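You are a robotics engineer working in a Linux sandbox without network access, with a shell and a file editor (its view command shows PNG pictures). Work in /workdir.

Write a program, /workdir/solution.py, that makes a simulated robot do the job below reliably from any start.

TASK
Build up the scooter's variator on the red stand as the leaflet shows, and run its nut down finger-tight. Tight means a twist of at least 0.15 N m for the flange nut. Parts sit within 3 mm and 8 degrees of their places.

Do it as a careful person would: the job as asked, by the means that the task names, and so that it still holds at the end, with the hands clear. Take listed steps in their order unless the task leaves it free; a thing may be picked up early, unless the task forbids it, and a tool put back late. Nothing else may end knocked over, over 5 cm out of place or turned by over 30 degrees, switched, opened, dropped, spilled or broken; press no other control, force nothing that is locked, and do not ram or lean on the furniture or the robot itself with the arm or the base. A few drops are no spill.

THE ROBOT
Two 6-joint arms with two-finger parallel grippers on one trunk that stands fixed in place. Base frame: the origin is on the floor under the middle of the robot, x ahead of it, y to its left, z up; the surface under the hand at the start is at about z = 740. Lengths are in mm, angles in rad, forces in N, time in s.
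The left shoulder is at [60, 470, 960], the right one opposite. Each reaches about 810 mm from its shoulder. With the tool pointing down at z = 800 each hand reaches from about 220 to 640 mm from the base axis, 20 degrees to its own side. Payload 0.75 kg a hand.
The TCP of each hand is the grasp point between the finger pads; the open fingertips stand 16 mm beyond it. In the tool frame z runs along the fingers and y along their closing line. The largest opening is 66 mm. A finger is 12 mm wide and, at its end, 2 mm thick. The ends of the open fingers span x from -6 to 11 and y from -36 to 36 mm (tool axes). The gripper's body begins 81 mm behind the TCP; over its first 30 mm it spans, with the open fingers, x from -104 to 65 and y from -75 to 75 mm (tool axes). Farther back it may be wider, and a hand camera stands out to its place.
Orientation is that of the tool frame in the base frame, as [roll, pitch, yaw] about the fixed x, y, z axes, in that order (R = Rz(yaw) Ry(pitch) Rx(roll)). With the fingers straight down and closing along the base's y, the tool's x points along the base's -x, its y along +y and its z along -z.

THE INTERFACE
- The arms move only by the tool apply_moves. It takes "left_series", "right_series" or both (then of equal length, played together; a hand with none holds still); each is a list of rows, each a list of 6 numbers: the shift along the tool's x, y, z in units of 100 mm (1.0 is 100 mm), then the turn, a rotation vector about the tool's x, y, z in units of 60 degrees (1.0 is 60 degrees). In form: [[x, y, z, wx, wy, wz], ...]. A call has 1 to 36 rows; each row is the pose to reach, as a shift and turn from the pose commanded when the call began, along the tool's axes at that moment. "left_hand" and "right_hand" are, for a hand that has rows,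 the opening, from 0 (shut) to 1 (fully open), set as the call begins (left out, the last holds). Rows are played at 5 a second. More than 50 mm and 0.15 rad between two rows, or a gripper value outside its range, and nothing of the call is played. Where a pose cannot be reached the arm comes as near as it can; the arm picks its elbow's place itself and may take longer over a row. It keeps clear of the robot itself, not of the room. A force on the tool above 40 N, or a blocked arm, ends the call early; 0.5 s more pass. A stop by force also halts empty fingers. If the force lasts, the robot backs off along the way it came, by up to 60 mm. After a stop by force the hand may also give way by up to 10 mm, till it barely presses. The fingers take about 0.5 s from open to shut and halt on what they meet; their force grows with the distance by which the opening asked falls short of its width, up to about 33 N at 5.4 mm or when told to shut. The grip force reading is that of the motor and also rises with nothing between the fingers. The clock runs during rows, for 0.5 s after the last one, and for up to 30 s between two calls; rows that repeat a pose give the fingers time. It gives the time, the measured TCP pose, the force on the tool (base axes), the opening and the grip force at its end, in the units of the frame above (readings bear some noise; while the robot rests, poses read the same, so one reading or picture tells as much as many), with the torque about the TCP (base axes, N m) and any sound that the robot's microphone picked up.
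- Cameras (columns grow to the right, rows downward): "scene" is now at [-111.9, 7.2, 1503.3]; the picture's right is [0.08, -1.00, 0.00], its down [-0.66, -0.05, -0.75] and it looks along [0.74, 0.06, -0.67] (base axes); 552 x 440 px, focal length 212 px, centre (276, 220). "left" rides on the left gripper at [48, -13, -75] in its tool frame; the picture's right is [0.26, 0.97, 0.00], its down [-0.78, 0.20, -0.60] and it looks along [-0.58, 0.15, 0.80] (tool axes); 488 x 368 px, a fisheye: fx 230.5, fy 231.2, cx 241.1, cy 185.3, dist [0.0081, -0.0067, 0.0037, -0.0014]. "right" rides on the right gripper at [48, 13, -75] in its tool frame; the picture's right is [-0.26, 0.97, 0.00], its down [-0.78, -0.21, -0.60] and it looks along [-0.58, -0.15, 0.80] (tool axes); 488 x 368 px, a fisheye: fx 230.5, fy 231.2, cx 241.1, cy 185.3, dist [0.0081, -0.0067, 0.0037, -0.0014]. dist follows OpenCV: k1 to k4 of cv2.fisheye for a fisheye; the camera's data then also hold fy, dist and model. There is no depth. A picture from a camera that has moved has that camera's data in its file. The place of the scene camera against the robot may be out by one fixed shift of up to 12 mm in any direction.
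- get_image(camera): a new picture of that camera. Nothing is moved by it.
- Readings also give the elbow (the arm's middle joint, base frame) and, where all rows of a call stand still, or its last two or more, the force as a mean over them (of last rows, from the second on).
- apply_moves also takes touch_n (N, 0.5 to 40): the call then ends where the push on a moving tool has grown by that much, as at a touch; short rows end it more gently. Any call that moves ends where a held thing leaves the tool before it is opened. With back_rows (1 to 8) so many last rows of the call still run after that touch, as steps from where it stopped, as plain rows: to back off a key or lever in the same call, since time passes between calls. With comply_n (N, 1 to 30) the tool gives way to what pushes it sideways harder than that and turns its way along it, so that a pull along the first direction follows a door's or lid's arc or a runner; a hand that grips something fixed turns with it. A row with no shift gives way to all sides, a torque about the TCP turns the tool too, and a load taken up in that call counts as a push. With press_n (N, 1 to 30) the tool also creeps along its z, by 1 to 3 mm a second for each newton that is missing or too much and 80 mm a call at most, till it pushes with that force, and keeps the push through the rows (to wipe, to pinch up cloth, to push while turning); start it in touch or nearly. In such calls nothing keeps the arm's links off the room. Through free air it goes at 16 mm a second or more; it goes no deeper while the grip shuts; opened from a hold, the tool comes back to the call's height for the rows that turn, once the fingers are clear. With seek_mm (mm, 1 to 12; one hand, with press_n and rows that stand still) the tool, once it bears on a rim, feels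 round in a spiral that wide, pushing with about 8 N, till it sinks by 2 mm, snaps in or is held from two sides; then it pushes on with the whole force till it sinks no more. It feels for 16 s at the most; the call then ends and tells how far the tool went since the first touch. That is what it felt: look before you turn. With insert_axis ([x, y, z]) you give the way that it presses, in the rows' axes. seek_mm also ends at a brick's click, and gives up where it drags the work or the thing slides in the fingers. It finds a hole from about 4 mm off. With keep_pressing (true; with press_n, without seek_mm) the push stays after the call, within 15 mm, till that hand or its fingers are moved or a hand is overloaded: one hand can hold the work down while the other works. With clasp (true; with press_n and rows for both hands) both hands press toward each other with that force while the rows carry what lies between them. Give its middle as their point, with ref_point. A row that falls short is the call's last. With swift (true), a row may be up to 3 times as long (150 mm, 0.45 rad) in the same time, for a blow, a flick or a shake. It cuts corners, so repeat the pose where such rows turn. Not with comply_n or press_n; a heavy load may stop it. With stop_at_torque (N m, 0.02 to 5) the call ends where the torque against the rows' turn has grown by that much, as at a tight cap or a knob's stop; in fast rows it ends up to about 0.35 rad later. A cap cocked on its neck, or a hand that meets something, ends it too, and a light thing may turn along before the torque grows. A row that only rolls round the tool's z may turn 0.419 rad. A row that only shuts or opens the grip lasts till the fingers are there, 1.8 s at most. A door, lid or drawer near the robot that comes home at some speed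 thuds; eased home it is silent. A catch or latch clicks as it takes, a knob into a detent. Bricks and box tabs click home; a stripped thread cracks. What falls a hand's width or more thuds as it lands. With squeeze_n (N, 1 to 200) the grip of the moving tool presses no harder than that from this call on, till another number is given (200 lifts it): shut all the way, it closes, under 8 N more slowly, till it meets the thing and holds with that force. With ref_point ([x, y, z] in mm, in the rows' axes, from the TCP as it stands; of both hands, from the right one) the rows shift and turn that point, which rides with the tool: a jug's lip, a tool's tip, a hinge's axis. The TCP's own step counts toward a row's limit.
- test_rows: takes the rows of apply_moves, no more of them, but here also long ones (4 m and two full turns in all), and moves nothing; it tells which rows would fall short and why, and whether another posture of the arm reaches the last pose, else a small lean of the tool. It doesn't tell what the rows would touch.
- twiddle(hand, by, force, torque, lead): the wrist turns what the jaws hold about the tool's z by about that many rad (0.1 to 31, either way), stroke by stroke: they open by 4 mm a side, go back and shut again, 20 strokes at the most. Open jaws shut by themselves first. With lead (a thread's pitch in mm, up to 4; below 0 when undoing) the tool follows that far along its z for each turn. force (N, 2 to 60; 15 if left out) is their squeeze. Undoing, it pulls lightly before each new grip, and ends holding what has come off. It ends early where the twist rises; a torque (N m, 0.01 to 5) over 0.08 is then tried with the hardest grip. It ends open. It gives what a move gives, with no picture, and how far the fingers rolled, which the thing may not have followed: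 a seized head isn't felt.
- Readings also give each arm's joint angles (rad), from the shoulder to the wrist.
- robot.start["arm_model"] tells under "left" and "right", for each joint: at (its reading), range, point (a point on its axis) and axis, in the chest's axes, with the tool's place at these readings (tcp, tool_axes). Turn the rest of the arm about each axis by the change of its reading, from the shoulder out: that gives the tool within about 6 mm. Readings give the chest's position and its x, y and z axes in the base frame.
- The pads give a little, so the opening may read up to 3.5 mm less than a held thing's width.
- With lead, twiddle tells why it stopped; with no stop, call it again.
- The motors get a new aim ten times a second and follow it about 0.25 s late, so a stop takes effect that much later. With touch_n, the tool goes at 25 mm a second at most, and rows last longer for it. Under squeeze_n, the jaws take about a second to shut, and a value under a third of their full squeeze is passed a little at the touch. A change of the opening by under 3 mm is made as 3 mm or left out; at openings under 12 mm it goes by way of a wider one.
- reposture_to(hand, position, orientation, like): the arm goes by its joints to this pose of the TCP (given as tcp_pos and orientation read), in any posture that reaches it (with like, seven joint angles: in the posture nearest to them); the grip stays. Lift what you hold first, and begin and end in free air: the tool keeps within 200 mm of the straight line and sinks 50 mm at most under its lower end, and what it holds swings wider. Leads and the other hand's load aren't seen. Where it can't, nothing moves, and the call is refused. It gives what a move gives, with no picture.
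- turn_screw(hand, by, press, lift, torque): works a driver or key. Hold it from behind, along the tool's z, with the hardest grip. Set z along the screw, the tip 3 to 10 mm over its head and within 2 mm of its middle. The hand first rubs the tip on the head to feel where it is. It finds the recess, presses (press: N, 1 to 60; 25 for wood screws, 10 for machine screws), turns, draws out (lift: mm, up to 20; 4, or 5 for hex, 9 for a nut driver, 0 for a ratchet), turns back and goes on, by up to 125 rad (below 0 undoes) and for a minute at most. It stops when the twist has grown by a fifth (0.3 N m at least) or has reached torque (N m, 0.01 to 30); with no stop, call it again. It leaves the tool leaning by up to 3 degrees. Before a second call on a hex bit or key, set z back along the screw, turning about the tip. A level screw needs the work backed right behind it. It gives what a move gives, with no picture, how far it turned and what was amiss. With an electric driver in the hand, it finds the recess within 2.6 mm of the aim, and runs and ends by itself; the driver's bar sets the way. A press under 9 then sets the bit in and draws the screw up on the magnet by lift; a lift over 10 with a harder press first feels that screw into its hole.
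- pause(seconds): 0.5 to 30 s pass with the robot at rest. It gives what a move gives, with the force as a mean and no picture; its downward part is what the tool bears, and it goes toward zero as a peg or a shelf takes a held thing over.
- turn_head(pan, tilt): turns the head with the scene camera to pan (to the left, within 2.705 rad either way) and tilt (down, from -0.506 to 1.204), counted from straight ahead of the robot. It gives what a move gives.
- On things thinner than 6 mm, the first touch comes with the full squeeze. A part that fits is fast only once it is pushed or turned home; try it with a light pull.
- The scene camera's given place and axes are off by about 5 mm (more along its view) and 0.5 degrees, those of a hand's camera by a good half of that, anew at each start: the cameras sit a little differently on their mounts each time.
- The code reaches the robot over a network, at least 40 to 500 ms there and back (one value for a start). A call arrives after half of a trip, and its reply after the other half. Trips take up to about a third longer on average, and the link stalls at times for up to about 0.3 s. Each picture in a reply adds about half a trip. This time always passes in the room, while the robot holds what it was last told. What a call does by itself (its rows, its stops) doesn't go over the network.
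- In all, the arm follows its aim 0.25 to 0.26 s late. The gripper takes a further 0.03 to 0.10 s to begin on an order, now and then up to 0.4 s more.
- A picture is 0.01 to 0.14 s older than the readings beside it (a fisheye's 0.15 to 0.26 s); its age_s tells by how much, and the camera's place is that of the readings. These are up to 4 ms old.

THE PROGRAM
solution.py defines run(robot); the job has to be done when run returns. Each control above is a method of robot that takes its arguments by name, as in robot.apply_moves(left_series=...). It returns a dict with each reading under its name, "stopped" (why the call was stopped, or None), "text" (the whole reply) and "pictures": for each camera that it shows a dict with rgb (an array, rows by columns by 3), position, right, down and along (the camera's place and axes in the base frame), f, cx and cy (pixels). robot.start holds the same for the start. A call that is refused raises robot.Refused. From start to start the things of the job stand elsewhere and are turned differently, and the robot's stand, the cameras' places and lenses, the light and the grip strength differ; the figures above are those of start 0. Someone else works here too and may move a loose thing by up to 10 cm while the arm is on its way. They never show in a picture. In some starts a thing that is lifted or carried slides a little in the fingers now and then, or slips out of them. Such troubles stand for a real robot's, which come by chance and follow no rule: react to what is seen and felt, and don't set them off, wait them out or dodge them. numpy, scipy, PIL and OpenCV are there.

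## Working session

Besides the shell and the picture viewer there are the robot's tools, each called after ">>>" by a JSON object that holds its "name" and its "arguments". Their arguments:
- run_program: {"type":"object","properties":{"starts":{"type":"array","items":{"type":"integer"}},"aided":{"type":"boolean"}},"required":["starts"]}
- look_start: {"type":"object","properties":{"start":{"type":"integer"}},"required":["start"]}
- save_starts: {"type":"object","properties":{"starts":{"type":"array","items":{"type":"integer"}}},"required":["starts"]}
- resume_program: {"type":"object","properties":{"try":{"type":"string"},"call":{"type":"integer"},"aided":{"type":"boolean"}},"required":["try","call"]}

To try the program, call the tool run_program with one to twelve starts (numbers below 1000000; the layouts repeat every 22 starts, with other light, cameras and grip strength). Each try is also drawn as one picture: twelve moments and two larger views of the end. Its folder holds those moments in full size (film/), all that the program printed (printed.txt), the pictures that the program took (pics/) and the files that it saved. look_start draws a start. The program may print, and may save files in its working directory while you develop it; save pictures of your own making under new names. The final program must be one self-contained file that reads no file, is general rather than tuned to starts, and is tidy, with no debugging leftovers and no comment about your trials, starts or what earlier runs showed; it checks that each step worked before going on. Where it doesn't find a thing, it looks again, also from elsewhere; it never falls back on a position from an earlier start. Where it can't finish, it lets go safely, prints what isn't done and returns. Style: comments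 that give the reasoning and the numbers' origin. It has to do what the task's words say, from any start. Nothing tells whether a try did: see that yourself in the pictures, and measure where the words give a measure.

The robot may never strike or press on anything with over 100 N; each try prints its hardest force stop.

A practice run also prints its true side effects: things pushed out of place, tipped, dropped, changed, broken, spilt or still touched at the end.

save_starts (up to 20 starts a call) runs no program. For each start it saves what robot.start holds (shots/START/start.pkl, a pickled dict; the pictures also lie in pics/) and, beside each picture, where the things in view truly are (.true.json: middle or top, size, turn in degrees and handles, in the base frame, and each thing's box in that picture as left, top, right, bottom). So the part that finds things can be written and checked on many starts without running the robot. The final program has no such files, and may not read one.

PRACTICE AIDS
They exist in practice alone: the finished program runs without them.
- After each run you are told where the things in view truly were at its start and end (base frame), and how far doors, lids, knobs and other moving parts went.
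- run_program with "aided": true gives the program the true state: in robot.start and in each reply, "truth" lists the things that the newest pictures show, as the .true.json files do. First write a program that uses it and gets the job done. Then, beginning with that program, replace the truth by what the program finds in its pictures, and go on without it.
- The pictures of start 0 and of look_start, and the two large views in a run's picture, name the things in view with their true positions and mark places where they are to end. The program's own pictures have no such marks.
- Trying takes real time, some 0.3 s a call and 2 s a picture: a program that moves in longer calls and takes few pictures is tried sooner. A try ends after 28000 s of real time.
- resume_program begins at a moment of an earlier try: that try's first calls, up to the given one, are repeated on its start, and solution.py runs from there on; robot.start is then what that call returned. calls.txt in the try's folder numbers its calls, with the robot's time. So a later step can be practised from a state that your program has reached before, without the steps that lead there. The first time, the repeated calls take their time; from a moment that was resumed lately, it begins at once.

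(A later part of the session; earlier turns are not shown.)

View /tmp/m.png

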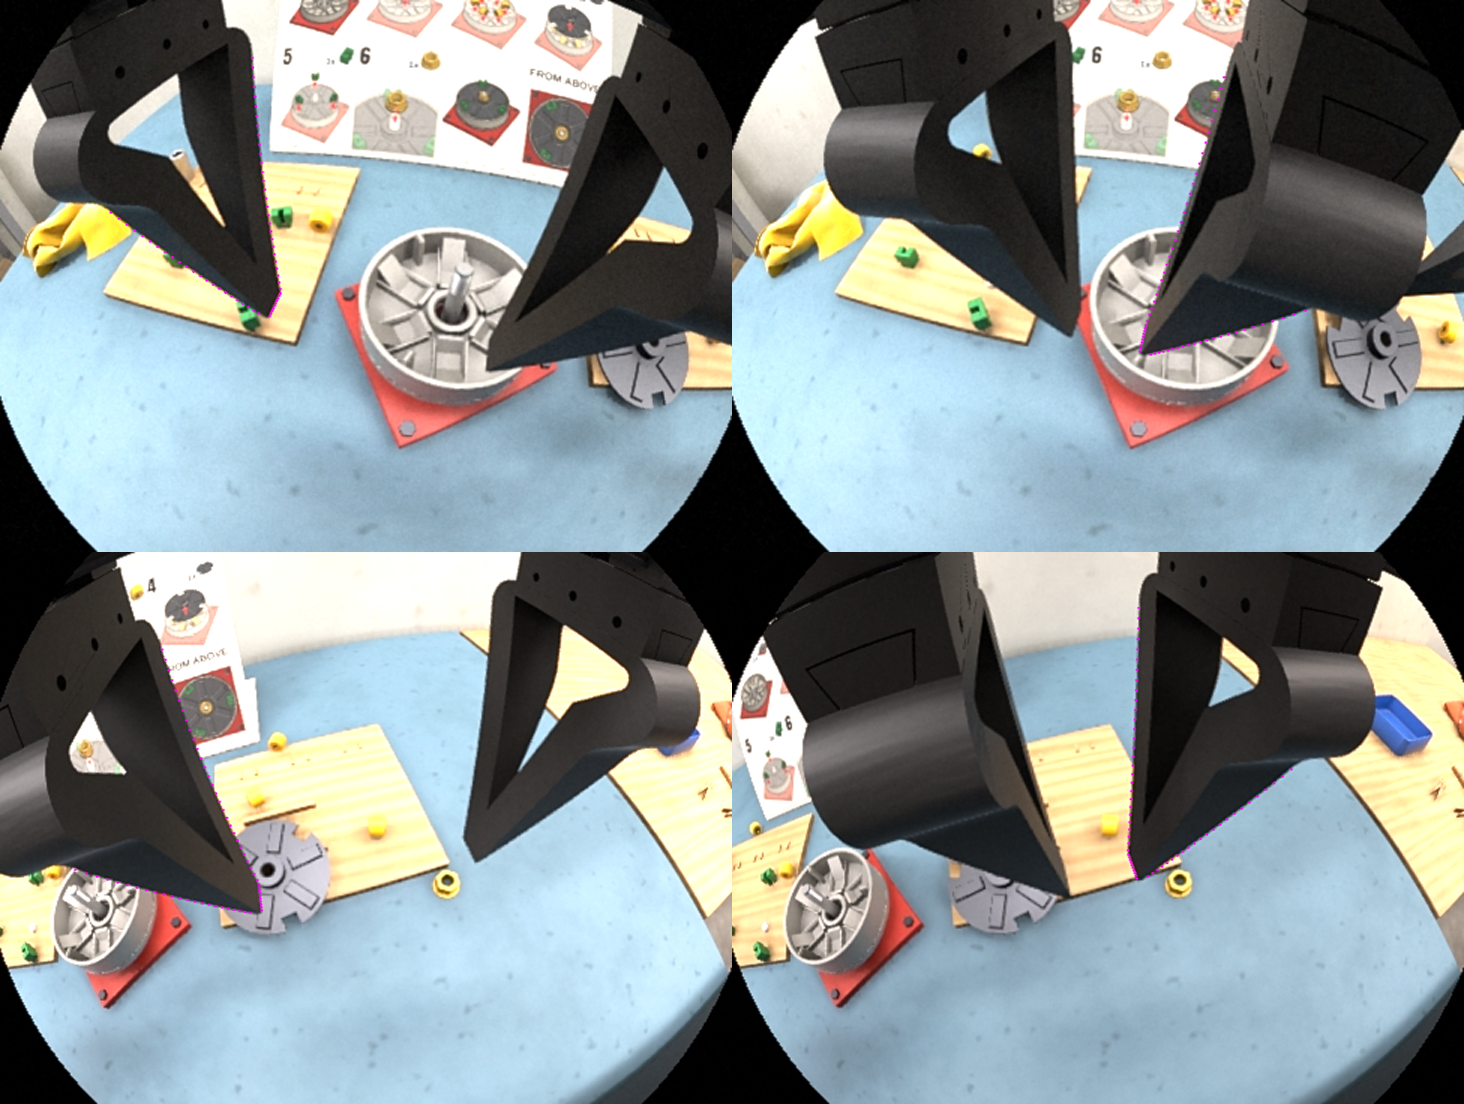

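```bash
cd /workdir; ls; ls src runs; cat src/a_base.py src/b_shape.py src/d_view.py dev.py
```

```text
dev.py
lib0.py
mont.py
pics
runs
shots
solution.py
src
start0
t1.py
t2.py
t3.py
t4.py
t5.py
t6.py
t7.py
tab.py
vis0.py
runs:
002_start1
004_start0
005_start44
006_start44
007_start44
008_start44

src:
a_base.py
b_shape.py
d_view.py
import itertools

import cv2
import numpy as np
from scipy import ndimage
from scipy.optimize import least_squares
from scipy.spatial import ConvexHull
from scipy.spatial.transform import Rotation

PI = np.pi
DEG = PI / 180
UP = np.array([0.0, 0.0, 1.0])
HANDS = ("left", "right")
TABLE = 740.0  # height of the bench, from the task


# ---------------------------------------------------------------- poses (4 x 4, mm)

def unit(v):
    v = np.asarray(v, float)
    return v / (np.linalg.norm(v, axis=-1, keepdims=True) + 1e-12)


def wrap(angle, period=2 * PI):
    return (angle + period / 2) % period - period / 2


def pose(p=(0, 0, 0), R=None):
    T = np.eye(4)
    T[:3, 3] = p
    if R is not None:
        T[:3, :3] = R
    return T


def shift(x=0.0, y=0.0, z=0.0):
    return pose((x, y, z))


def turn(vector):
    return pose(R=Rotation.from_rotvec(np.array(vector, float)).as_matrix())


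def rx(a):
    c, s = np.cos(a), np.sin(a)
    return np.array([[1, 0, 0, 0], [0, c, -s, 0], [0, s, c, 0], [0, 0, 0, 1.0]])


def ry(a):
    c, s = np.cos(a), np.sin(a)
    return np.array([[c, 0, s, 0], [0, 1, 0, 0], [-s, 0, c, 0], [0, 0, 0, 1.0]])


def rz(a):
    c, s = np.cos(a), np.sin(a)
    return np.array([[c, -s, 0, 0], [s, c, 0, 0], [0, 0, 1, 0], [0, 0, 0, 1.0]])


def inv(T):
    return pose(-T[:3, :3].T @ T[:3, 3], T[:3, :3].T)


def carry(T, points):
    return np.asarray(points, float) @ T[:3, :3].T + T[:3, 3]


def nudge(T, d):
    """T shifted by d[:3] and turned about its own origin by d[3:], both in the outer frame."""
    return pose(T[:3, 3] + d[:3], turn(d[3:])[:3, :3] @ T[:3, :3])


def gap(A, B):
    """The d for which nudge(B, d) is A."""
    return np.r_[A[:3, 3] - B[:3, 3], Rotation.from_matrix(A[:3, :3] @ B[:3, :3].T).as_rotvec()]


def heading(v):
    return np.arctan2(v[1], v[0])


def norm(v):
    return float(np.linalg.norm(v))


# ---------------------------------------------------------------- solid models

class Shape:
    """A union of convex blocks and of tubes round z, with points along the edges that show."""

    def __init__(self, spacing):
        self.spacing = spacing
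        self.blocks, self.tubes, self.outlines = [], [], []
        self.corners = np.zeros((0, 3))
        self.points, self.tangents = np.zeros((0, 3)), np.zeros((0, 3))

    def block(self, corners, T=np.eye(4)):
        corners = carry(T, corners)
        self.blocks.append(np.unique(ConvexHull(corners).equations.round(6), axis=0))
        self.corners = np.r_[self.corners, corners]

    def box(self, xs, ys, zs, T=np.eye(4)):
        self.block(list(itertools.product(xs, ys, zs)), T)

    def tube(self, r_in, r_out, z0, z1, outline=None):
        """outline: the stretch of z over which the tube's side shows against what is behind."""
        self.tubes.append((r_in, r_out, z0, z1))
        self.corners = np.r_[self.corners, ring(r_out, z0, 16), ring(r_out, z1, 16)]
        if outline:
            self.outlines.append((r_out, *outline))

    def line(self, *path, T=np.eye(4)):
        path = carry(T, path)
        for a, b in zip(path[:-1], path[1:]):
            n = max(1, round(norm(b - a) / self.spacing))
            self.points = np.r_[self.points, a + np.outer((np.arange(n) + 0.5) / n, b - a)]
            self.tangents = np.r_[self.tangents, np.tile(unit(b - a), (n, 1))]

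    def circle(self, r, z):
        points = ring(r, z, max(8, round(2 * PI * r / self.spacing)))
        self.points = np.r_[self.points, points]
        self.tangents = np.r_[self.tangents, unit(np.cross(UP, points))]

    def reach(self, eye, rays):
        """How far each ray from eye runs before it meets the solid (inf for a miss)."""
        near = np.full(len(rays), np.inf)
        for planes in self.blocks:
            slope = planes[:, :3] @ rays.T + 1e-12
            t = -(planes[:, :3] @ eye + planes[:, 3])[:, None] / slope
            enter = np.where(slope < 0, t, 0).max(0)
            leave = np.where(slope > 0, t, np.inf).min(0)
            near = np.where(enter < leave, np.minimum(near, enter), near)
        a = rays[:, 0] ** 2 + rays[:, 1] ** 2 + 1e-12
        mid = -(rays[:, :2] @ eye[:2]) / a
        miss = eye[0] ** 2 + eye[1] ** 2 - a * mid ** 2
        for r_in, r_out, z0, z1 in self.tubes:
            t0, t1 = (z0 - eye[2]) / (rays[:, 2] + 1e-12), (z1 - eye[2]) / (rays[:, 2] + 1e-12)
            outer = np.sqrt(np.maximum(r_out ** 2 - miss, 0) / a)
            inner = np.sqrt(np.maximum(r_in ** 2 - miss, 0) / a)
            enter = np.maximum(np.minimum(t0, t1), mid - outer)
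            leave = np.minimum(np.maximum(t0, t1), mid + outer)
            enter = np.where(np.abs(enter - mid) < inner, mid + inner, enter)
            near = np.where((enter < leave) & (enter > 0), np.minimum(near, enter), near)
        return near

    def edges(self, eye):
        """Edge points and their directions, with the tubes' outlines as seen from eye."""
        points, tangents = [self.points], [self.tangents]
        for r, z0, z1 in self.outlines:
            if norm(eye[:2]) > 1.3 * r:
                zs = np.linspace(z0, z1, max(2, round((z1 - z0) / self.spacing)))
                for side in (-1, 1):
                    a = heading(eye) + side * np.arccos(r / norm(eye[:2]))
                    points.append(np.array([r * np.cos(a), r * np.sin(a), 0]) + np.outer(zs, UP))
                    tangents.append(np.tile(UP, (len(zs), 1)))
        return np.concatenate(points), np.concatenate(tangents)


def ring(r, z, n):
    a = np.arange(n) * 2 * PI / n
    return np.c_[r * np.cos(a), r * np.sin(a), np.full(n, z)]


# ---------------------------------------------------------------- pictures

class View:
    """A picture, its camera's pose T, and the solids (shape, pose) known to stand in the way."""

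    def __init__(self, picture, T, screens=()):
        self.rgb = np.asarray(picture["rgb"], np.float32)
        self.f = np.array([picture["f"], picture.get("fy", picture["f"])])
        self.c = np.array([picture["cx"], picture["cy"]])
        self.dist = picture.get("dist")
        self.T, self.screens = T, list(screens)

    @property
    def eye(self):
        return self.T[:3, 3]

    def bend(self, angle):
        k, a2 = self.dist, angle * angle
        return 1 + a2 * (k[0] + a2 * (k[1] + a2 * (k[2] + a2 * k[3])))

    def pixel(self, points):
        c = (np.asarray(points, float) - self.eye) @ self.T[:3, :3]
        if self.dist is None:
            return c[..., :2] / c[..., 2:] * self.f + self.c
        r = np.hypot(c[..., 0], c[..., 1]) + 1e-9
        angle = np.arctan2(r, c[..., 2])
        return c[..., :2] * (angle * self.bend(angle) / r)[..., None] * self.f + self.c

    def ray(self, uv):
        m = (np.asarray(uv, float) - self.c) / self.f
        r = np.linalg.norm(m, axis=-1, keepdims=True) + 1e-9
        angle = np.arctan(r) if self.dist is None else r / self.bend(r / self.bend(r))
        return np.concatenate([m * np.sin(angle) / r, np.cos(angle)], -1) @ self.T[:3, :3].T

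    def on_level(self, uv, z):
        d = self.ray(uv)
        return self.eye + d * ((z - self.eye[2]) / np.minimum(d[..., 2:], -1e-3))

    def inside(self, uv, margin=4):
        """In the frame, and within the fisheye's lit circle (1.08 rad from its axis)."""
        size = np.array(self.rgb.shape[1::-1])
        ok = ((uv >= margin) & (uv <= size - 1 - margin)).all(-1)
        if self.dist is not None:
            ok &= np.linalg.norm(uv - self.c, axis=-1) < 1.08 * self.f[0] - margin
        return ok

    def reach(self, rays, solids):
        near = np.full(len(rays), np.inf)
        for shape, T in solids:
            near = np.minimum(near, shape.reach(carry(inv(T), self.eye), rays @ T[:3, :3]))
        return near

    def sees(self, points, solids=()):
        d = points - self.eye
        length = np.linalg.norm(d, axis=1)
        near = self.reach(d / length[:, None], self.screens + list(solids))
        return (near > length - 0.7) & self.inside(self.pixel(points))

    def edges(self, shape, T):
        """The edge points of a posed shape that show, and their directions, in its own frame."""
        points, tangents = shape.edges(carry(inv(T), self.eye))
        world = carry(T, points)
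        keep = np.flatnonzero(self.sees(world, [(shape, T)]))
        # An edge within 2.5 px of something in front of it would be mixed up with that outline.
        uv, normal = self.across(world[keep], tangents[keep] @ T[:3, :3].T)
        length = np.linalg.norm(world[keep] - self.eye, axis=1)
        free = np.ones(len(keep), bool)
        for side in (-2.5, 2.5):
            free &= self.reach(self.ray(uv + side * normal), self.screens) > length - 2
        return points[keep[free]], tangents[keep[free]]

    def across(self, points, tangents):
        """Pixels of edge points and the unit vectors across the edges there."""
        uv = self.pixel(points)
        along = unit(self.pixel(points + 0.1 * tangents) - uv)
        return uv, np.c_[along[:, 1], -along[:, 0]]

    def steps(self, uv, normal, span):
        """Offsets across each edge, and the colour step per pixel at each offset."""
        offsets = np.arange(-span - 1, span + 1.01, 0.5)
        grid = uv[:, None] + offsets[None, :, None] * normal[:, None]
        along = (normal[:, ::-1] * [1, -1])[:, None]
        colour = sum(sample(self.rgb, grid + k * along) for k in (-0.8, 0, 0.8)) / 3
        step = np.linalg.norm(colour[:, 2:] - colour[:, :-2], axis=-1)
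        return offsets[1:-1], step

    def find_edges(self, uv, normal, span):
        """Offset of the likeliest colour step across each edge, and how clear it is (0 to 1)."""
        offsets, step = self.steps(uv, normal, span)
        a, b, c = step[:, :-2], step[:, 1:-1], step[:, 2:]
        liking = np.sqrt(b) * np.exp(-1.2 * (offsets[1:-1] / span) ** 2) * ((b >= a) & (b > c))
        pick = np.arange(len(uv)), liking.argmax(1)
        a, b, c = a[pick], b[pick], c[pick]
        found = offsets[1:-1][pick[1]] + 0.25 * (a - c) / np.minimum(a - 2 * b + c, -1e-6)
        # The grain alone gives steps of up to about 4 grey levels.
        return found, np.clip((b - 4) / 12, 0, 1) * (liking[pick] > 0)


def sample(image, uv):
    uv = np.asarray(uv, np.float32)
    if uv.size == 0:
        return np.zeros(uv.shape[:-1] + image.shape[2:], np.float32)
    grid = uv.reshape(len(uv), -1, 2)
    out = cv2.remap(image, grid, None, cv2.INTER_CUBIC, borderMode=cv2.BORDER_REPLICATE)
    return out.reshape(uv.shape[:-1] + image.shape[2:])


def spread(mm, degrees, T=np.eye(4)):
    """Information matrix of a pose known to so many mm and degrees along the axes of T."""
    sigma = np.r_[np.broadcast_to(mm, 3), np.broadcast_to(degrees, 3) * DEG]
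    axes = np.kron(np.eye(2), T[:3, :3])
    return axes @ np.diag(sigma ** -2.0) @ axes.T


class Fit:
    """A fitted pose T, the information that the pictures gave on it, and how well they agree."""

    def __init__(self, T, information, agree, count):
        self.T, self.information, self.agree, self.count = T, information, agree, count


def fit_edges(views, shape, T, prior, spans=(6, 4, 3, 2, 2), expected=None):
    """Pull a shape's edges onto the colour steps near them, held back by a prior on its pose."""
    expected = T if expected is None else expected
    for i, span in enumerate(spans):
        if i % 2 == 0:
            shown = [view.edges(shape, T) for view in views]
        rows, offsets, clear = [], [], []
        for view, (points, tangents) in zip(views, shown):
            world = carry(T, points)
            uv, normal = view.across(world, tangents @ T[:3, :3].T)
            offset, weight = view.find_edges(uv, normal, span)
            push = np.stack([((view.pixel(world + 0.1 * e) - uv) * normal).sum(1) / 0.1
                             for e in np.eye(3)], 1)
            rows.append(np.c_[push, np.cross(world - T[:3, 3], push)])
            offsets.append(offset)
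            clear.append(weight)
        J, offset, clear = map(np.concatenate, (rows, offsets, clear))
        d, scale = np.zeros(6), 0.2 * span + 0.1
        for _ in range(4):
            # Neighbouring edge points err alike, so each counts as good to 0.7 px only.
            weight = clear / (1 + ((offset - J @ d) / scale) ** 2) ** 2 / 0.7 ** 2
            information = J.T @ (J * weight[:, None])
            d = np.linalg.solve(information + prior, J.T @ (weight * offset) + prior @ gap(expected, T))
        T = nudge(T, d)
    agree = (clear * (np.abs(offset - J @ d) < 0.8)).sum() / max(len(offset), 1)
    return Fit(T, information, agree, len(offset))
import glob,pickle,json,sys,time
for f in sorted(glob.glob('/workdir/src/*.py')): exec(compile(open(f).read(),f,'exec'))
np.set_printoptions(suppress=True,linewidth=200,precision=2)
def camT(p):
    u,_,v=np.linalg.svd(np.c_[p['right'],p['down'],p['along']]); return pose(p['position'],u@v)
def overlay(view,items,scale=2,box=None,gain=1.0):
    im=cv2.resize(np.clip(view.rgb*gain,0,255).astype(np.uint8),None,fx=scale,fy=scale,interpolation=cv2.INTER_CUBIC)
    for k,(shape,T) in enumerate(items):
        pts,_=view.edges(shape,T)
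        for uv in (view.pixel(carry(T,pts))+0.5)*scale-0.5:
            cv2.circle(im,(int(uv[0]*16),int(uv[1]*16)),10,[(255,0,255),(255,0,0),(0,0,255),(0,255,255)][k%4],-1,cv2.LINE_AA,4)
    if box is not None:
        c,r=box; c=(np.array(c)*scale).astype(int); r=int(r*scale)
        im=cv2.copyMakeBorder(im,2*r,2*r,2*r,2*r,0); c=np.clip(c,-r,[im.shape[1]-3*r-2*r+r,im.shape[0]-3*r-2*r+r])+2*r; im=im[c[1]-r:c[1]+r,c[0]-r:c[0]+r]
    return im
def save(ims,cols=2,out='/tmp/m.png',rot=True,labels=None):
    H=max(i.shape[0] for i in ims);W=max(i.shape[1] for i in ims)
    rows=(len(ims)+cols-1)//cols; M=np.zeros((rows*H,cols*W,3),np.uint8)
    for k,i in enumerate(ims):
        i=np.ascontiguousarray(i[::-1,::-1] if rot else i)
        if labels is not None: cv2.putText(i,str(labels[k]),(3,12),0,0.42,(255,255,255),1,cv2.LINE_AA)
        M[k//cols*H:k//cols*H+i.shape[0],k%cols*W:k%cols*W+i.shape[1]]=i
    cv2.imwrite(out,M[...,::-1])
def refine(make,params,obs,free,spans=(4,3,2,2,1.5),prior=None,psig=2.0):
    """obs: list of [views, T]; params dict -> jointly refined with the poses. make(params, spacing-frozen)"""
    names=list(free); p0=dict(params)
    prior=spread(20,10) if prior is None else prior
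    T0=[o[1].copy() for o in obs]
    for span in spans:
        sh=make(params); alt=[]
        for n in names:
            for eps in (0.01,-0.01):
                q=dict(params); q[n]+=eps; s2=make(q)
                if len(s2.points)==len(sh.points): break
            alt.append((s2,eps))
        N=len(names)+6*len(obs); Js=[];rs=[];ws=[]
        for k,(views,T) in enumerate(obs):
          for v in views:
            eye=carry(inv(T),v.eye); allp,allt=sh.edges(eye); pts,tan=v.edges(sh,T)
            if len(pts)==0: continue
            idx=np.argmin(np.linalg.norm(allp[None]-pts[:,None],axis=2)+np.linalg.norm(allt[None]-tan[:,None],axis=2),1)
            w=carry(T,pts); uv,nr=v.across(w,tan@T[:3,:3].T); off,cl=v.find_edges(uv,nr,span)
            push=np.stack([((v.pixel(w+0.1*e)-uv)*nr).sum(1)/0.1 for e in np.eye(3)],1)
            J=np.zeros((len(pts),N)); J[:,len(names)+6*k:len(names)+6*k+6]=np.c_[push,np.cross(w-T[:3,3],push)]
            for j,(s2,eps) in enumerate(alt):
                e2=s2.edges(eye)[0]
                if len(e2)==len(allp): J[:,j]=(((e2[idx]-pts)/eps@T[:3,:3].T)*push).sum(1)
            Js.append(J);rs.append(off);ws.append(cl)
        J,r,cl=map(np.concatenate,(Js,rs,ws)); P=np.zeros((N,N)); g=np.zeros(N)
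        for j,n in enumerate(names): P[j,j]=psig**-2; g[j]=p0[n]-params[n]
        for k,o in enumerate(obs): s=slice(len(names)+6*k,len(names)+6*k+6); P[s,s]=prior[k] if isinstance(prior,list) else prior; g[s]=gap(T0[k],o[1])
        d=np.zeros(N)
        for _ in range(5):
            w=cl/(1+((r-J@d)/(0.2*span+0.1))**2)**2/0.49; H=J.T@(J*w[:,None])+P; d=np.linalg.solve(H,J.T@(w*r)+P@g)
        params=dict(params)
        for j,n in enumerate(names): params[n]+=d[j]
        for k,o in enumerate(obs): o[1]=nudge(o[1],d[len(names)+6*k:len(names)+6*k+6])
    sd=np.sqrt(np.diag(np.linalg.inv(H)))
    print(', '.join('%s=%.2f(%.2f)'%(n,params[n],sd[j]) for j,n in enumerate(names)),'agree %.2f'%((cl*(abs(r-J@d)<0.8)).mean()))
    return params
```

```bash
cd /workdir; cat lib0.py; cat t7.py; cat tab.py; cat mont.py
```

```text
import numpy as np, pickle
from scipy.spatial.transform import Rotation as Rot
DOWN=np.array([[-1,0,0],[0,1,0],[0,0,-1.]])
def Rz(a): return Rot.from_euler('z',a).as_matrix()
def Ry(a): return Rot.from_euler('y',a).as_matrix()
def Rx(a): return Rot.from_euler('x',a).as_matrix()
def unit(v): v=np.array(v,float); return v/np.linalg.norm(v)
SH={'left':np.array([60,470,960.]),'right':np.array([60,-470,960.])}
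SG={'left':-1,'right':1}
L1,L2,L3,A1=305.9,300.0,199.7,0.1974
def fk(h,q):
    s=SG[h]; psi,q2,q4,r5,q6,r7=s*q[0],q[1],q[3],s*q[4],q[5],s*q[6]
    B=Rz(psi); e=SH[h]+B@Ry(q2+A1)@[0,0,L1]; F=B@Ry(q2+q4); w=e+F@[0,0,L2]
    R=F@Rz(r5)@Ry(q6)@Rz(r7)
    return w+R@[0,0,L3],R
def ik(h,p,R):
    w=p-R[:,2]*L3-SH[h]; d=np.linalg.norm(w)
    if d>L1+L2-3: return None
    psi=np.arctan2(w[1],w[0]); el=np.arctan2(np.hypot(w[0],w[1]),w[2])
    a=np.arccos((L1**2+d*d-L2**2)/(2*L1*d)); b=np.arccos((L2**2+d*d-L1**2)/(2*L2*d))
    q2=el-a-A1; q4=el+b-q2
    M=(Rz(psi)@Ry(q2+q4)).T@R
    q6=np.arccos(M[2,2]); r5=np.arctan2(M[1,2],M[0,2]); r7=np.arctan2(M[2,1],-M[2,0])
    s=SG[h]
    return np.array([s*psi,q2,0,q4,s*r5,q6,s*r7])
CAMP={'left':np.array([48,-13,-75.]),'right':np.array([48,13,-75.])}
def toolR(z,xhint):
    z=unit(z); x=unit(np.array(xhint,float)-z*np.dot(xhint,z)); return np.c_[x,np.cross(z,x),z]
class Bot:
    def __init__(s,robot):
        s.r=robot; s.last=robot.start; s.cmd={}
        for h in('left','right'): s.cmd[h]=s.read(h)
        s.log=[]; s.truth=None
    def read(s,h):
        return np.array(s.last[h+'_tcp_pos'],float),Rot.from_euler('xyz',s.last[h+'_orientation']).as_matrix()
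    def rows(s,h,p,R,step=40,ang=0.14,n=None):
        p0,R0=s.cmd[h]
        d=R0.T@(np.array(p)-p0); w=Rot.from_matrix(R0.T@R).as_rotvec()
        n=n or max(1,int(np.ceil(np.linalg.norm(d)/step)),int(np.ceil(np.linalg.norm(w)/ang)))
        for i in range(n):
            q=ik(h,p0+R0@d*(i+1)/n,R0@Rot.from_rotvec(w*(i+1)/n).as_matrix())
            if q is None or abs(q[6])>3.0 or q[5]>2.15: print('UNREACH',h,p,i,n,q); return None
        return [list(np.r_[d/100,w/(np.pi/3)]*(i+1)/n) for i in range(n)]
    def go(s,h,p,R,hand=None,hold=0,step=40,quiet=False,**k):
        p=np.array(p,float)
        rows=s.rows(h,p,R,step)
        if rows is None: return None
        rows+= [rows[-1]]*hold
        a={h+'_series':[[float(x) for x in r] for r in rows]}
        if hand is not None: a[h+'_hand']=hand
        s.last=s.r.apply_moves(**a,**k)
        s.cmd[h]=(np.array(p,float),R)
        pr,Rr=s.read(h)
        if not quiet: print(h,'cmd',np.round(p,1),'err',np.round(pr-p,1),'rot',np.round(np.degrees(Rot.from_matrix(Rr@R.T).as_rotvec()),2),'F',s.last[h+'_wrist_force'],'w',s.last[h+'_width'],'t',s.last['t'],s.last['stopped'])
        return s.last
    def shot(s,cam,name=None):
        r=s.r.get_image(camera=cam)
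        p=r['pictures'][cam]
        s.log.append(dict(name=name,cam=cam,pic=p,read={k:v for k,v in s.last.items() if k not in('pictures',)},r={k:v for k,v in r.items() if k!='pictures'}))
        return p
    def look(s,h,tgt,dist,lean=0,az=None,roll=0,off=0.3,name=None):
        """target is seen 'off' rad from tool z toward the optical axis"""
        tgt=np.array(tgt,float)
        out=unit((tgt-SH[h])*[1,1,0]); a=np.arctan2(out[1],out[0]) if az is None else az
        R=Rz(a)@Ry(-lean)@DOWN@Rz(roll)
        side=unit([-48,-CAMP[h][1],0])
        v=np.cos(off)*np.array([0,0,1])+np.sin(off)*side
        p=tgt-R@(v*dist+CAMP[h])
        if p[2]<800: print('LOW',p); return
        if s.go(h,p,R,hold=2): return s.shot(h,name)
    def dump(s):
        pickle.dump(s.log,open('log.pkl','wb'))
from dev import *
CAMR={'left':np.array([[0.2576,0.9662,0.0012],[-0.7754,0.2076,-0.5963],[-0.5765,0.1527,0.8027]]).T}
CAMR['right']=np.array([[-0.2576,0.9662,-0.0012],[-0.7754,-0.2076,-0.5963],[-0.5765,-0.1527,0.8027]]).T
def mount(h):
    u,_,v=np.linalg.svd(CAMR[h]); return pose([48,-13.3 if h=='left' else 13.3,-75],u@v)
g=dict(xn=7,xf=-0.6,zt=15.5,yt=0.3,ybk=1.0,xfb=-21,yb=6.6,xo=18.6,yo=21,zb=-52,zc=-36.5,xa=1.3,ya=2,za=-3.5)
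def finger(g,w=66):
    s=Shape(2.5)
    for side in(1,-1):
        M=shift(0,side*w/2,0)@np.diag([1,side,1,1.])
        tn,tf=(g['xn'],g['yt'],g['zt']),(g['xf'],g['yt'],g['zt']); tno=(g['xn'],g['ybk'],g['zt'])
        fb=(g['xfb'],g['yb'],g['zb']); oc=(g['xo'],g['yo'],g['zc'])
        s.line(fb,tf,T=M);s.spacing=1;s.line(tf,tn,T=M);s.spacing=2.5; s.line(tno,oc,T=M)
    return s
class SV(View):
    def edges(s,shape,T):
        p,t=View.edges(s,shape,T); k=p[:,1]*s.side>0; return p[k],t[k]
def sv(pic,h,w):
    o=[]
    for side in (1,-1):
        v=SV(pic,shift(0,-side*(w-66)/2,0)@mount(h)); v.side=side; o.append(v)
    return o
L=pickle.load(open('runs/006_start44/log.pkl','rb'))
obs=[[sum([sv(L[i]['pic'],'left',L[i]['read']['left_width']) for i in (1,3,5)],[]),shift(0,-4.2,0)],
     [sum([sv(L[i]['pic'],'right',L[i]['read']['right_width']) for i in (15,11,12)],[]),shift(-2,0.5,0)]]
g=refine(finger,g,obs,[k for k in g if k not in('zb','zc','xa','ya','za')],spans=(8,6,4,3,2,2,1.5,1.5),prior=spread(2,0.3))
for o in obs: print(gap(o[1],np.eye(4))*[1,1,1,57,57,57])
obs2=[]
for s in list(range(24))+[44]:
    d=pickle.load(open(f'shots/{s}/start.pkl','rb'))
    for h in HANDS:
        v=sv(d['pictures'][h],h,d[h+'_width']); best=None
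        for dy in(-4,0,4):
          for dx in (-3,0,3):
            f=fit_edges(v,finger(g),shift(dx,dy,0),spread(4,0.3),spans=(12,8,6,4,3,2),expected=np.eye(4))
            if best is None or f.agree>best.agree: best=f
        obs2.append([v,best.T,best.agree])
D=np.array([gap(o[1],np.eye(4))*[1,1,1,57,57,57] for o in obs2]); print(D.mean(0),D.std(0),np.sort([o[2] for o in obs2]))
g=refine(finger,g,obs+[o[:2] for o in obs2],[k for k in g if k not in('zb','zc','xa','ya','za')],spans=(2,2,1.5,1.5),prior=spread(2,0.3))
print(D[::2].mean(0),D[1::2].mean(0),D.min(0),D.max(0))
save([overlay(o[0][i],[(finger(g),o[1])],1.5,gain=1.5) for o in obs for i in (0,5)])
import json,glob,sys
def things(s):
    out=[]
    for c in ('scene','left','right'):
        T=json.load(open(f'shots/{s}/pics/000_{c}.true.json'))['things']
        for t in T:
            t={k:v for k,v in t.items() if k!='box'}
            if t not in out: out.append(t)
    return out
if __name__=='__main__':
  for s in map(int,sys.argv[1:]):
    T=things(s)
    print('---',s)
    d={}
    for t in T:
        if 'size' not in t: print('   ??',t); continue
        d.setdefault(t['name'],[]).append('(%d,%d,%d y%d t%d)'%(*t['centre'],t['yaw'],t['tilt']))
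    for k,v in d.items(): print('  ',k[:6],len(v),' '.join(v))
import sys,cv2,numpy as np
def mont(files,out,cols=2,scale=1.5,rot=False):
    ims=[]
    for f in files:
        im=cv2.imread(f)
        if rot: im=im[::-1,::-1].copy()
        im=cv2.resize(im,None,fx=scale,fy=scale,interpolation=cv2.INTER_CUBIC)
        cv2.putText(im,f.split('/')[-1][:-4],(5,18),0,0.6,(0,255,255),2)
        ims.append(im)
    H=max(i.shape[0] for i in ims);W=max(i.shape[1] for i in ims)
    rows=(len(ims)+cols-1)//cols
    M=np.zeros((rows*H,cols*W,3),np.uint8)
    for k,i in enumerate(ims): M[k//cols*H:k//cols*H+i.shape[0],k%cols*W:k%cols*W+i.shape[1]]=i
    cv2.imwrite(out,M)
if __name__=='__main__':
    mont(sys.argv[5:],sys.argv[1],int(sys.argv[2]),float(sys.argv[3]),int(sys.argv[4]))
```

View /workdir/start0/pics/000_scene.png

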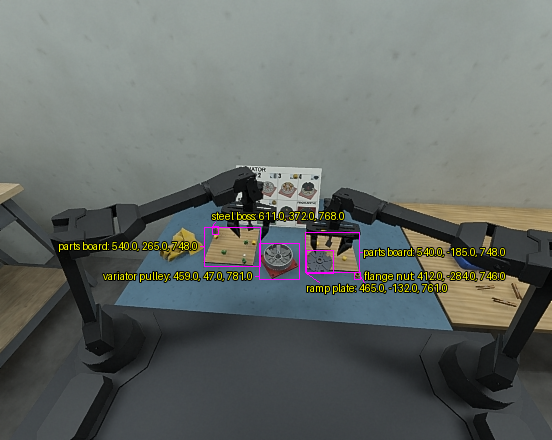

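```bash
cd /workdir; ls runs/005_start44 runs/005_start44/pics; python3 tab.py 0 1 2 3; cat t2.py
```

```text
runs/005_start44:
calls.txt
film
film.png
log.pkl
pics
printed.txt
solution.py

runs/005_start44/pics:
000_left.json
000_left.png
000_right.json
000_right.png
000_scene.json
000_scene.png
003_left.json
003_left.png
006_left.json
006_left.png
008_left.json
008_left.png
011_left.json
011_left.png
013_left.json
013_left.png
017_left.json
017_left.png
019_left.json
019_left.png
021_left.json
021_left.png
024_left.json
024_left.png
026_left.json
026_left.png
030_right.json
030_right.png
032_right.json
032_right.png
034_right.json
034_right.png
037_right.json
037_right.png
039_right.json
039_right.png
042_right.json
042_right.png
044_right.json
044_right.png
046_scene.json
046_scene.png
--- 0
   variat 1 (459,47,781 y33 t0)
   steel  1 (611,372,768 y84 t0)
   ramp p 1 (465,-132,761 y72 t9)
   roller 5 (667,304,750 y-38 t52) (647,-162,759 y-118 t7) (485,-241,759 y159 t7) (547,168,759 y-88 t0) (563,-128,759 y19 t7)
   slide  3 (439,194,758 y127 t0) (546,206,758 y-161 t0) (481,294,758 y1 t0)
   flange 1 (412,-284,746 y170 t0)
   parts  2 (540,-185,748 y-90 t0) (540,265,748 y-90 t0)
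--- 1
   variat 1 (532,47,781 y-90 t0)
   steel  1 (578,135,751 y4 t90)
   ramp p 1 (495,-105,763 y79 t0)
   roller 6 (509,236,759 y-96 t0) (503,-209,759 y24 t0) (568,310,759 y-170 t0) (660,-250,750 y85 t0) (417,356,747 y-37 t90) (611,-88,759 y103 t0)
   slide  3 (521,324,758 y120 t0) (567,227,758 y-44 t0) (527,393,746 y-144 t90)
   flange 1 (589,-271,755 y166 t0)
   parts  2 (525,-170,748 y-95 t0) (540,265,748 y-90 t0)
--- 2
   variat 1 (502,-59,781 y19 t0)
   steel  1 (554,81,768 y-152 t0)
   ramp p 1 (548,-308,761 y-79 t6)
   roller 6 (416,250,747 y97 t90) (514,-217,759 y171 t60) (496,96,759 y107 t0) (389,-213,747 y69 t90) (667,148,747 y-90 t90) (667,-333,747 y45 t90)
   slide  3 (500,246,758 y-5 t0) (445,150,758 y-57 t0) (563,174,758 y16 t0)
   flange 1 (659,-229,752 y143 t29)
   parts  2 (540,165,748 y-90 t0) (540,-285,748 y-90 t0)
--- 3
   ?? {'name': 'duster', 'centre': [509.0, 507.0, 759.0], 'corners': [[424.0, 524.0, 752.0], [517.0, 402.0, 743.0], [613.0, 539.0, 768.0], [467.0, 583.0, 756.0]], 'top_z': 791.0, 'own_corners': [[434.0, 565.0, 769.0], [487.0, 512.0, 741.0], [467.0, 449.0, 741.0], [581.0, 580.0, 741.0]], 'lies_open': 0.28}
   variat 1 (495,29,781 y-96 t0)
   steel  1 (649,119,751 y0 t90)
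   ramp p 1 (469,-146,762 y26 t9)
   roller 5 (546,175,759 y102 t7) (645,-192,759 y75 t7) (521,269,759 y101 t7) (570,-159,759 y126 t7) (598,-321,747 y-114 t90)
   slide  1 (494,402,746 y-55 t90)
   flange 1 (508,-279,755 y65 t0)
   parts  1 (540,-185,748 y-90 t0)
from vis0 import *
L=pickle.load(open('runs/005_start44/log.pkl','rb'))
P=np.array([459,47,740.]);R=Rz(np.radians(33))
def W(x): return np.asarray(x,float)@R.T+P
def px(x,y,ox=0,oy=0,s=2): return np.array([487-((x-ox+0.5)/s-0.5),367-((y-oy+0.5)/s-0.5)])
k=1952/1807
def pk(x,y,ox=0,oy=0): return px(x*k,y*k,ox,oy)
r1,r2,r3,r4,r5,r6=[667,304,750],[647,-162,759],[572,357,759],[485,-241,759],[547,168,759],[563,-128,759]
C=lambda a,b,g:W([65*a,65*b,g['zs']]); B=lambda a,b,g:W([g['b']*a,g['b']*b,g['zb']]); ST=W([0,0,83])
def pts(g):
  return [
  [(px(302,540),C(1,1,g)),(px(321,529),B(1,1,g)),(px(608,667),C(-1,1,g)),(px(592,644),B(-1,1,g)),(px(501,364),ST),(px(578,135),r2),(px(625,193),r6),(px(33,406),r1),(px(190,443),r5)],
  [(px(1269,461,976),C(1,-1,g)),(px(1483,689,976),C(1,1,g)),(px(1481,662,976),B(1,1,g)),(px(1476,366,976),ST),(px(1358,130,976),r4)],
  [(px(323,1362,0,736),C(-1,1,g)),(px(671,1367,0,736),C(-1,-1,g)),(px(343,1346,0,736),B(-1,1,g)),(px(651,1351,0,736),B(-1,-1,g)),(px(500,1114,0,736),ST),(px(391,881,0,736),r1),(px(412,987,0,736),r5)],
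  [(px(1225,1247,976,736),C(1,1,g)),(px(1251,1239,976,736),B(1,1,g)),(px(1603,1397,976,736),C(-1,1,g)),(px(1584,1366,976,736),B(-1,1,g)),(px(1474,1016,976,736),ST),(px(1531,968,976,736),r2),(px(1575,1005,976,736),r6),(px(1123,1154,976,736),r5)],
  [(pk(215,457),C(1,1,g)),(pk(243,443),B(1,1,g)),(pk(559,551),B(-1,1,g)),(pk(577,585),C(-1,1,g)),(pk(459,264),ST),(pk(493,298),r2),(pk(131,378),r5)]]
cams=[Cam(L[i]['pic']) for i in range(5)]
def un(x): return dict(zs=x[0],b=x[1],zb=x[2])
def res(x):
    o=[]
    for i,(c,pp) in enumerate(zip(cams,pts(un(x)))):
        c.set(x[3+6*i:9+6*i]*[1,1,1,.01,.01,.01])
        for uv,X in pp: o+=list(c.proj(np.array(X,float))-uv)
        o+=list(x[3+6*i:9+6*i]/30)
    return np.array(o)
s=least_squares(res,np.r_[13,55,16,np.zeros(30)],loss='soft_l1');res(s.x)
print(s.x[:3],np.sqrt(np.mean(s.fun**2)));print(np.round(s.x[3:].reshape(-1,6)*[1,1,1,.573,.573,.573],1))
pickle.dump(cams,open('/tmp/cams.pkl','wb'))
ims=[]
for z in (788,796):
  for c in cams[:4]: ims.append(ortho(c,[459,47,0],R,z,66,0.33))
save(ims,4,rot=False)
```

```bash
cd /workdir; P=runs/005_start44/pics; python3 mont.py /tmp/m.png 2 1.8 1 $P/003_left.png $P/008_left.png $P/011_left.png $P/013_left.png; python3 mont.py /tmp/m2.png 2 1.8 1 $P/017_left.png $P/019_left.png $P/021_left.png $P/026_left.png
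```

```text
(no output)
```

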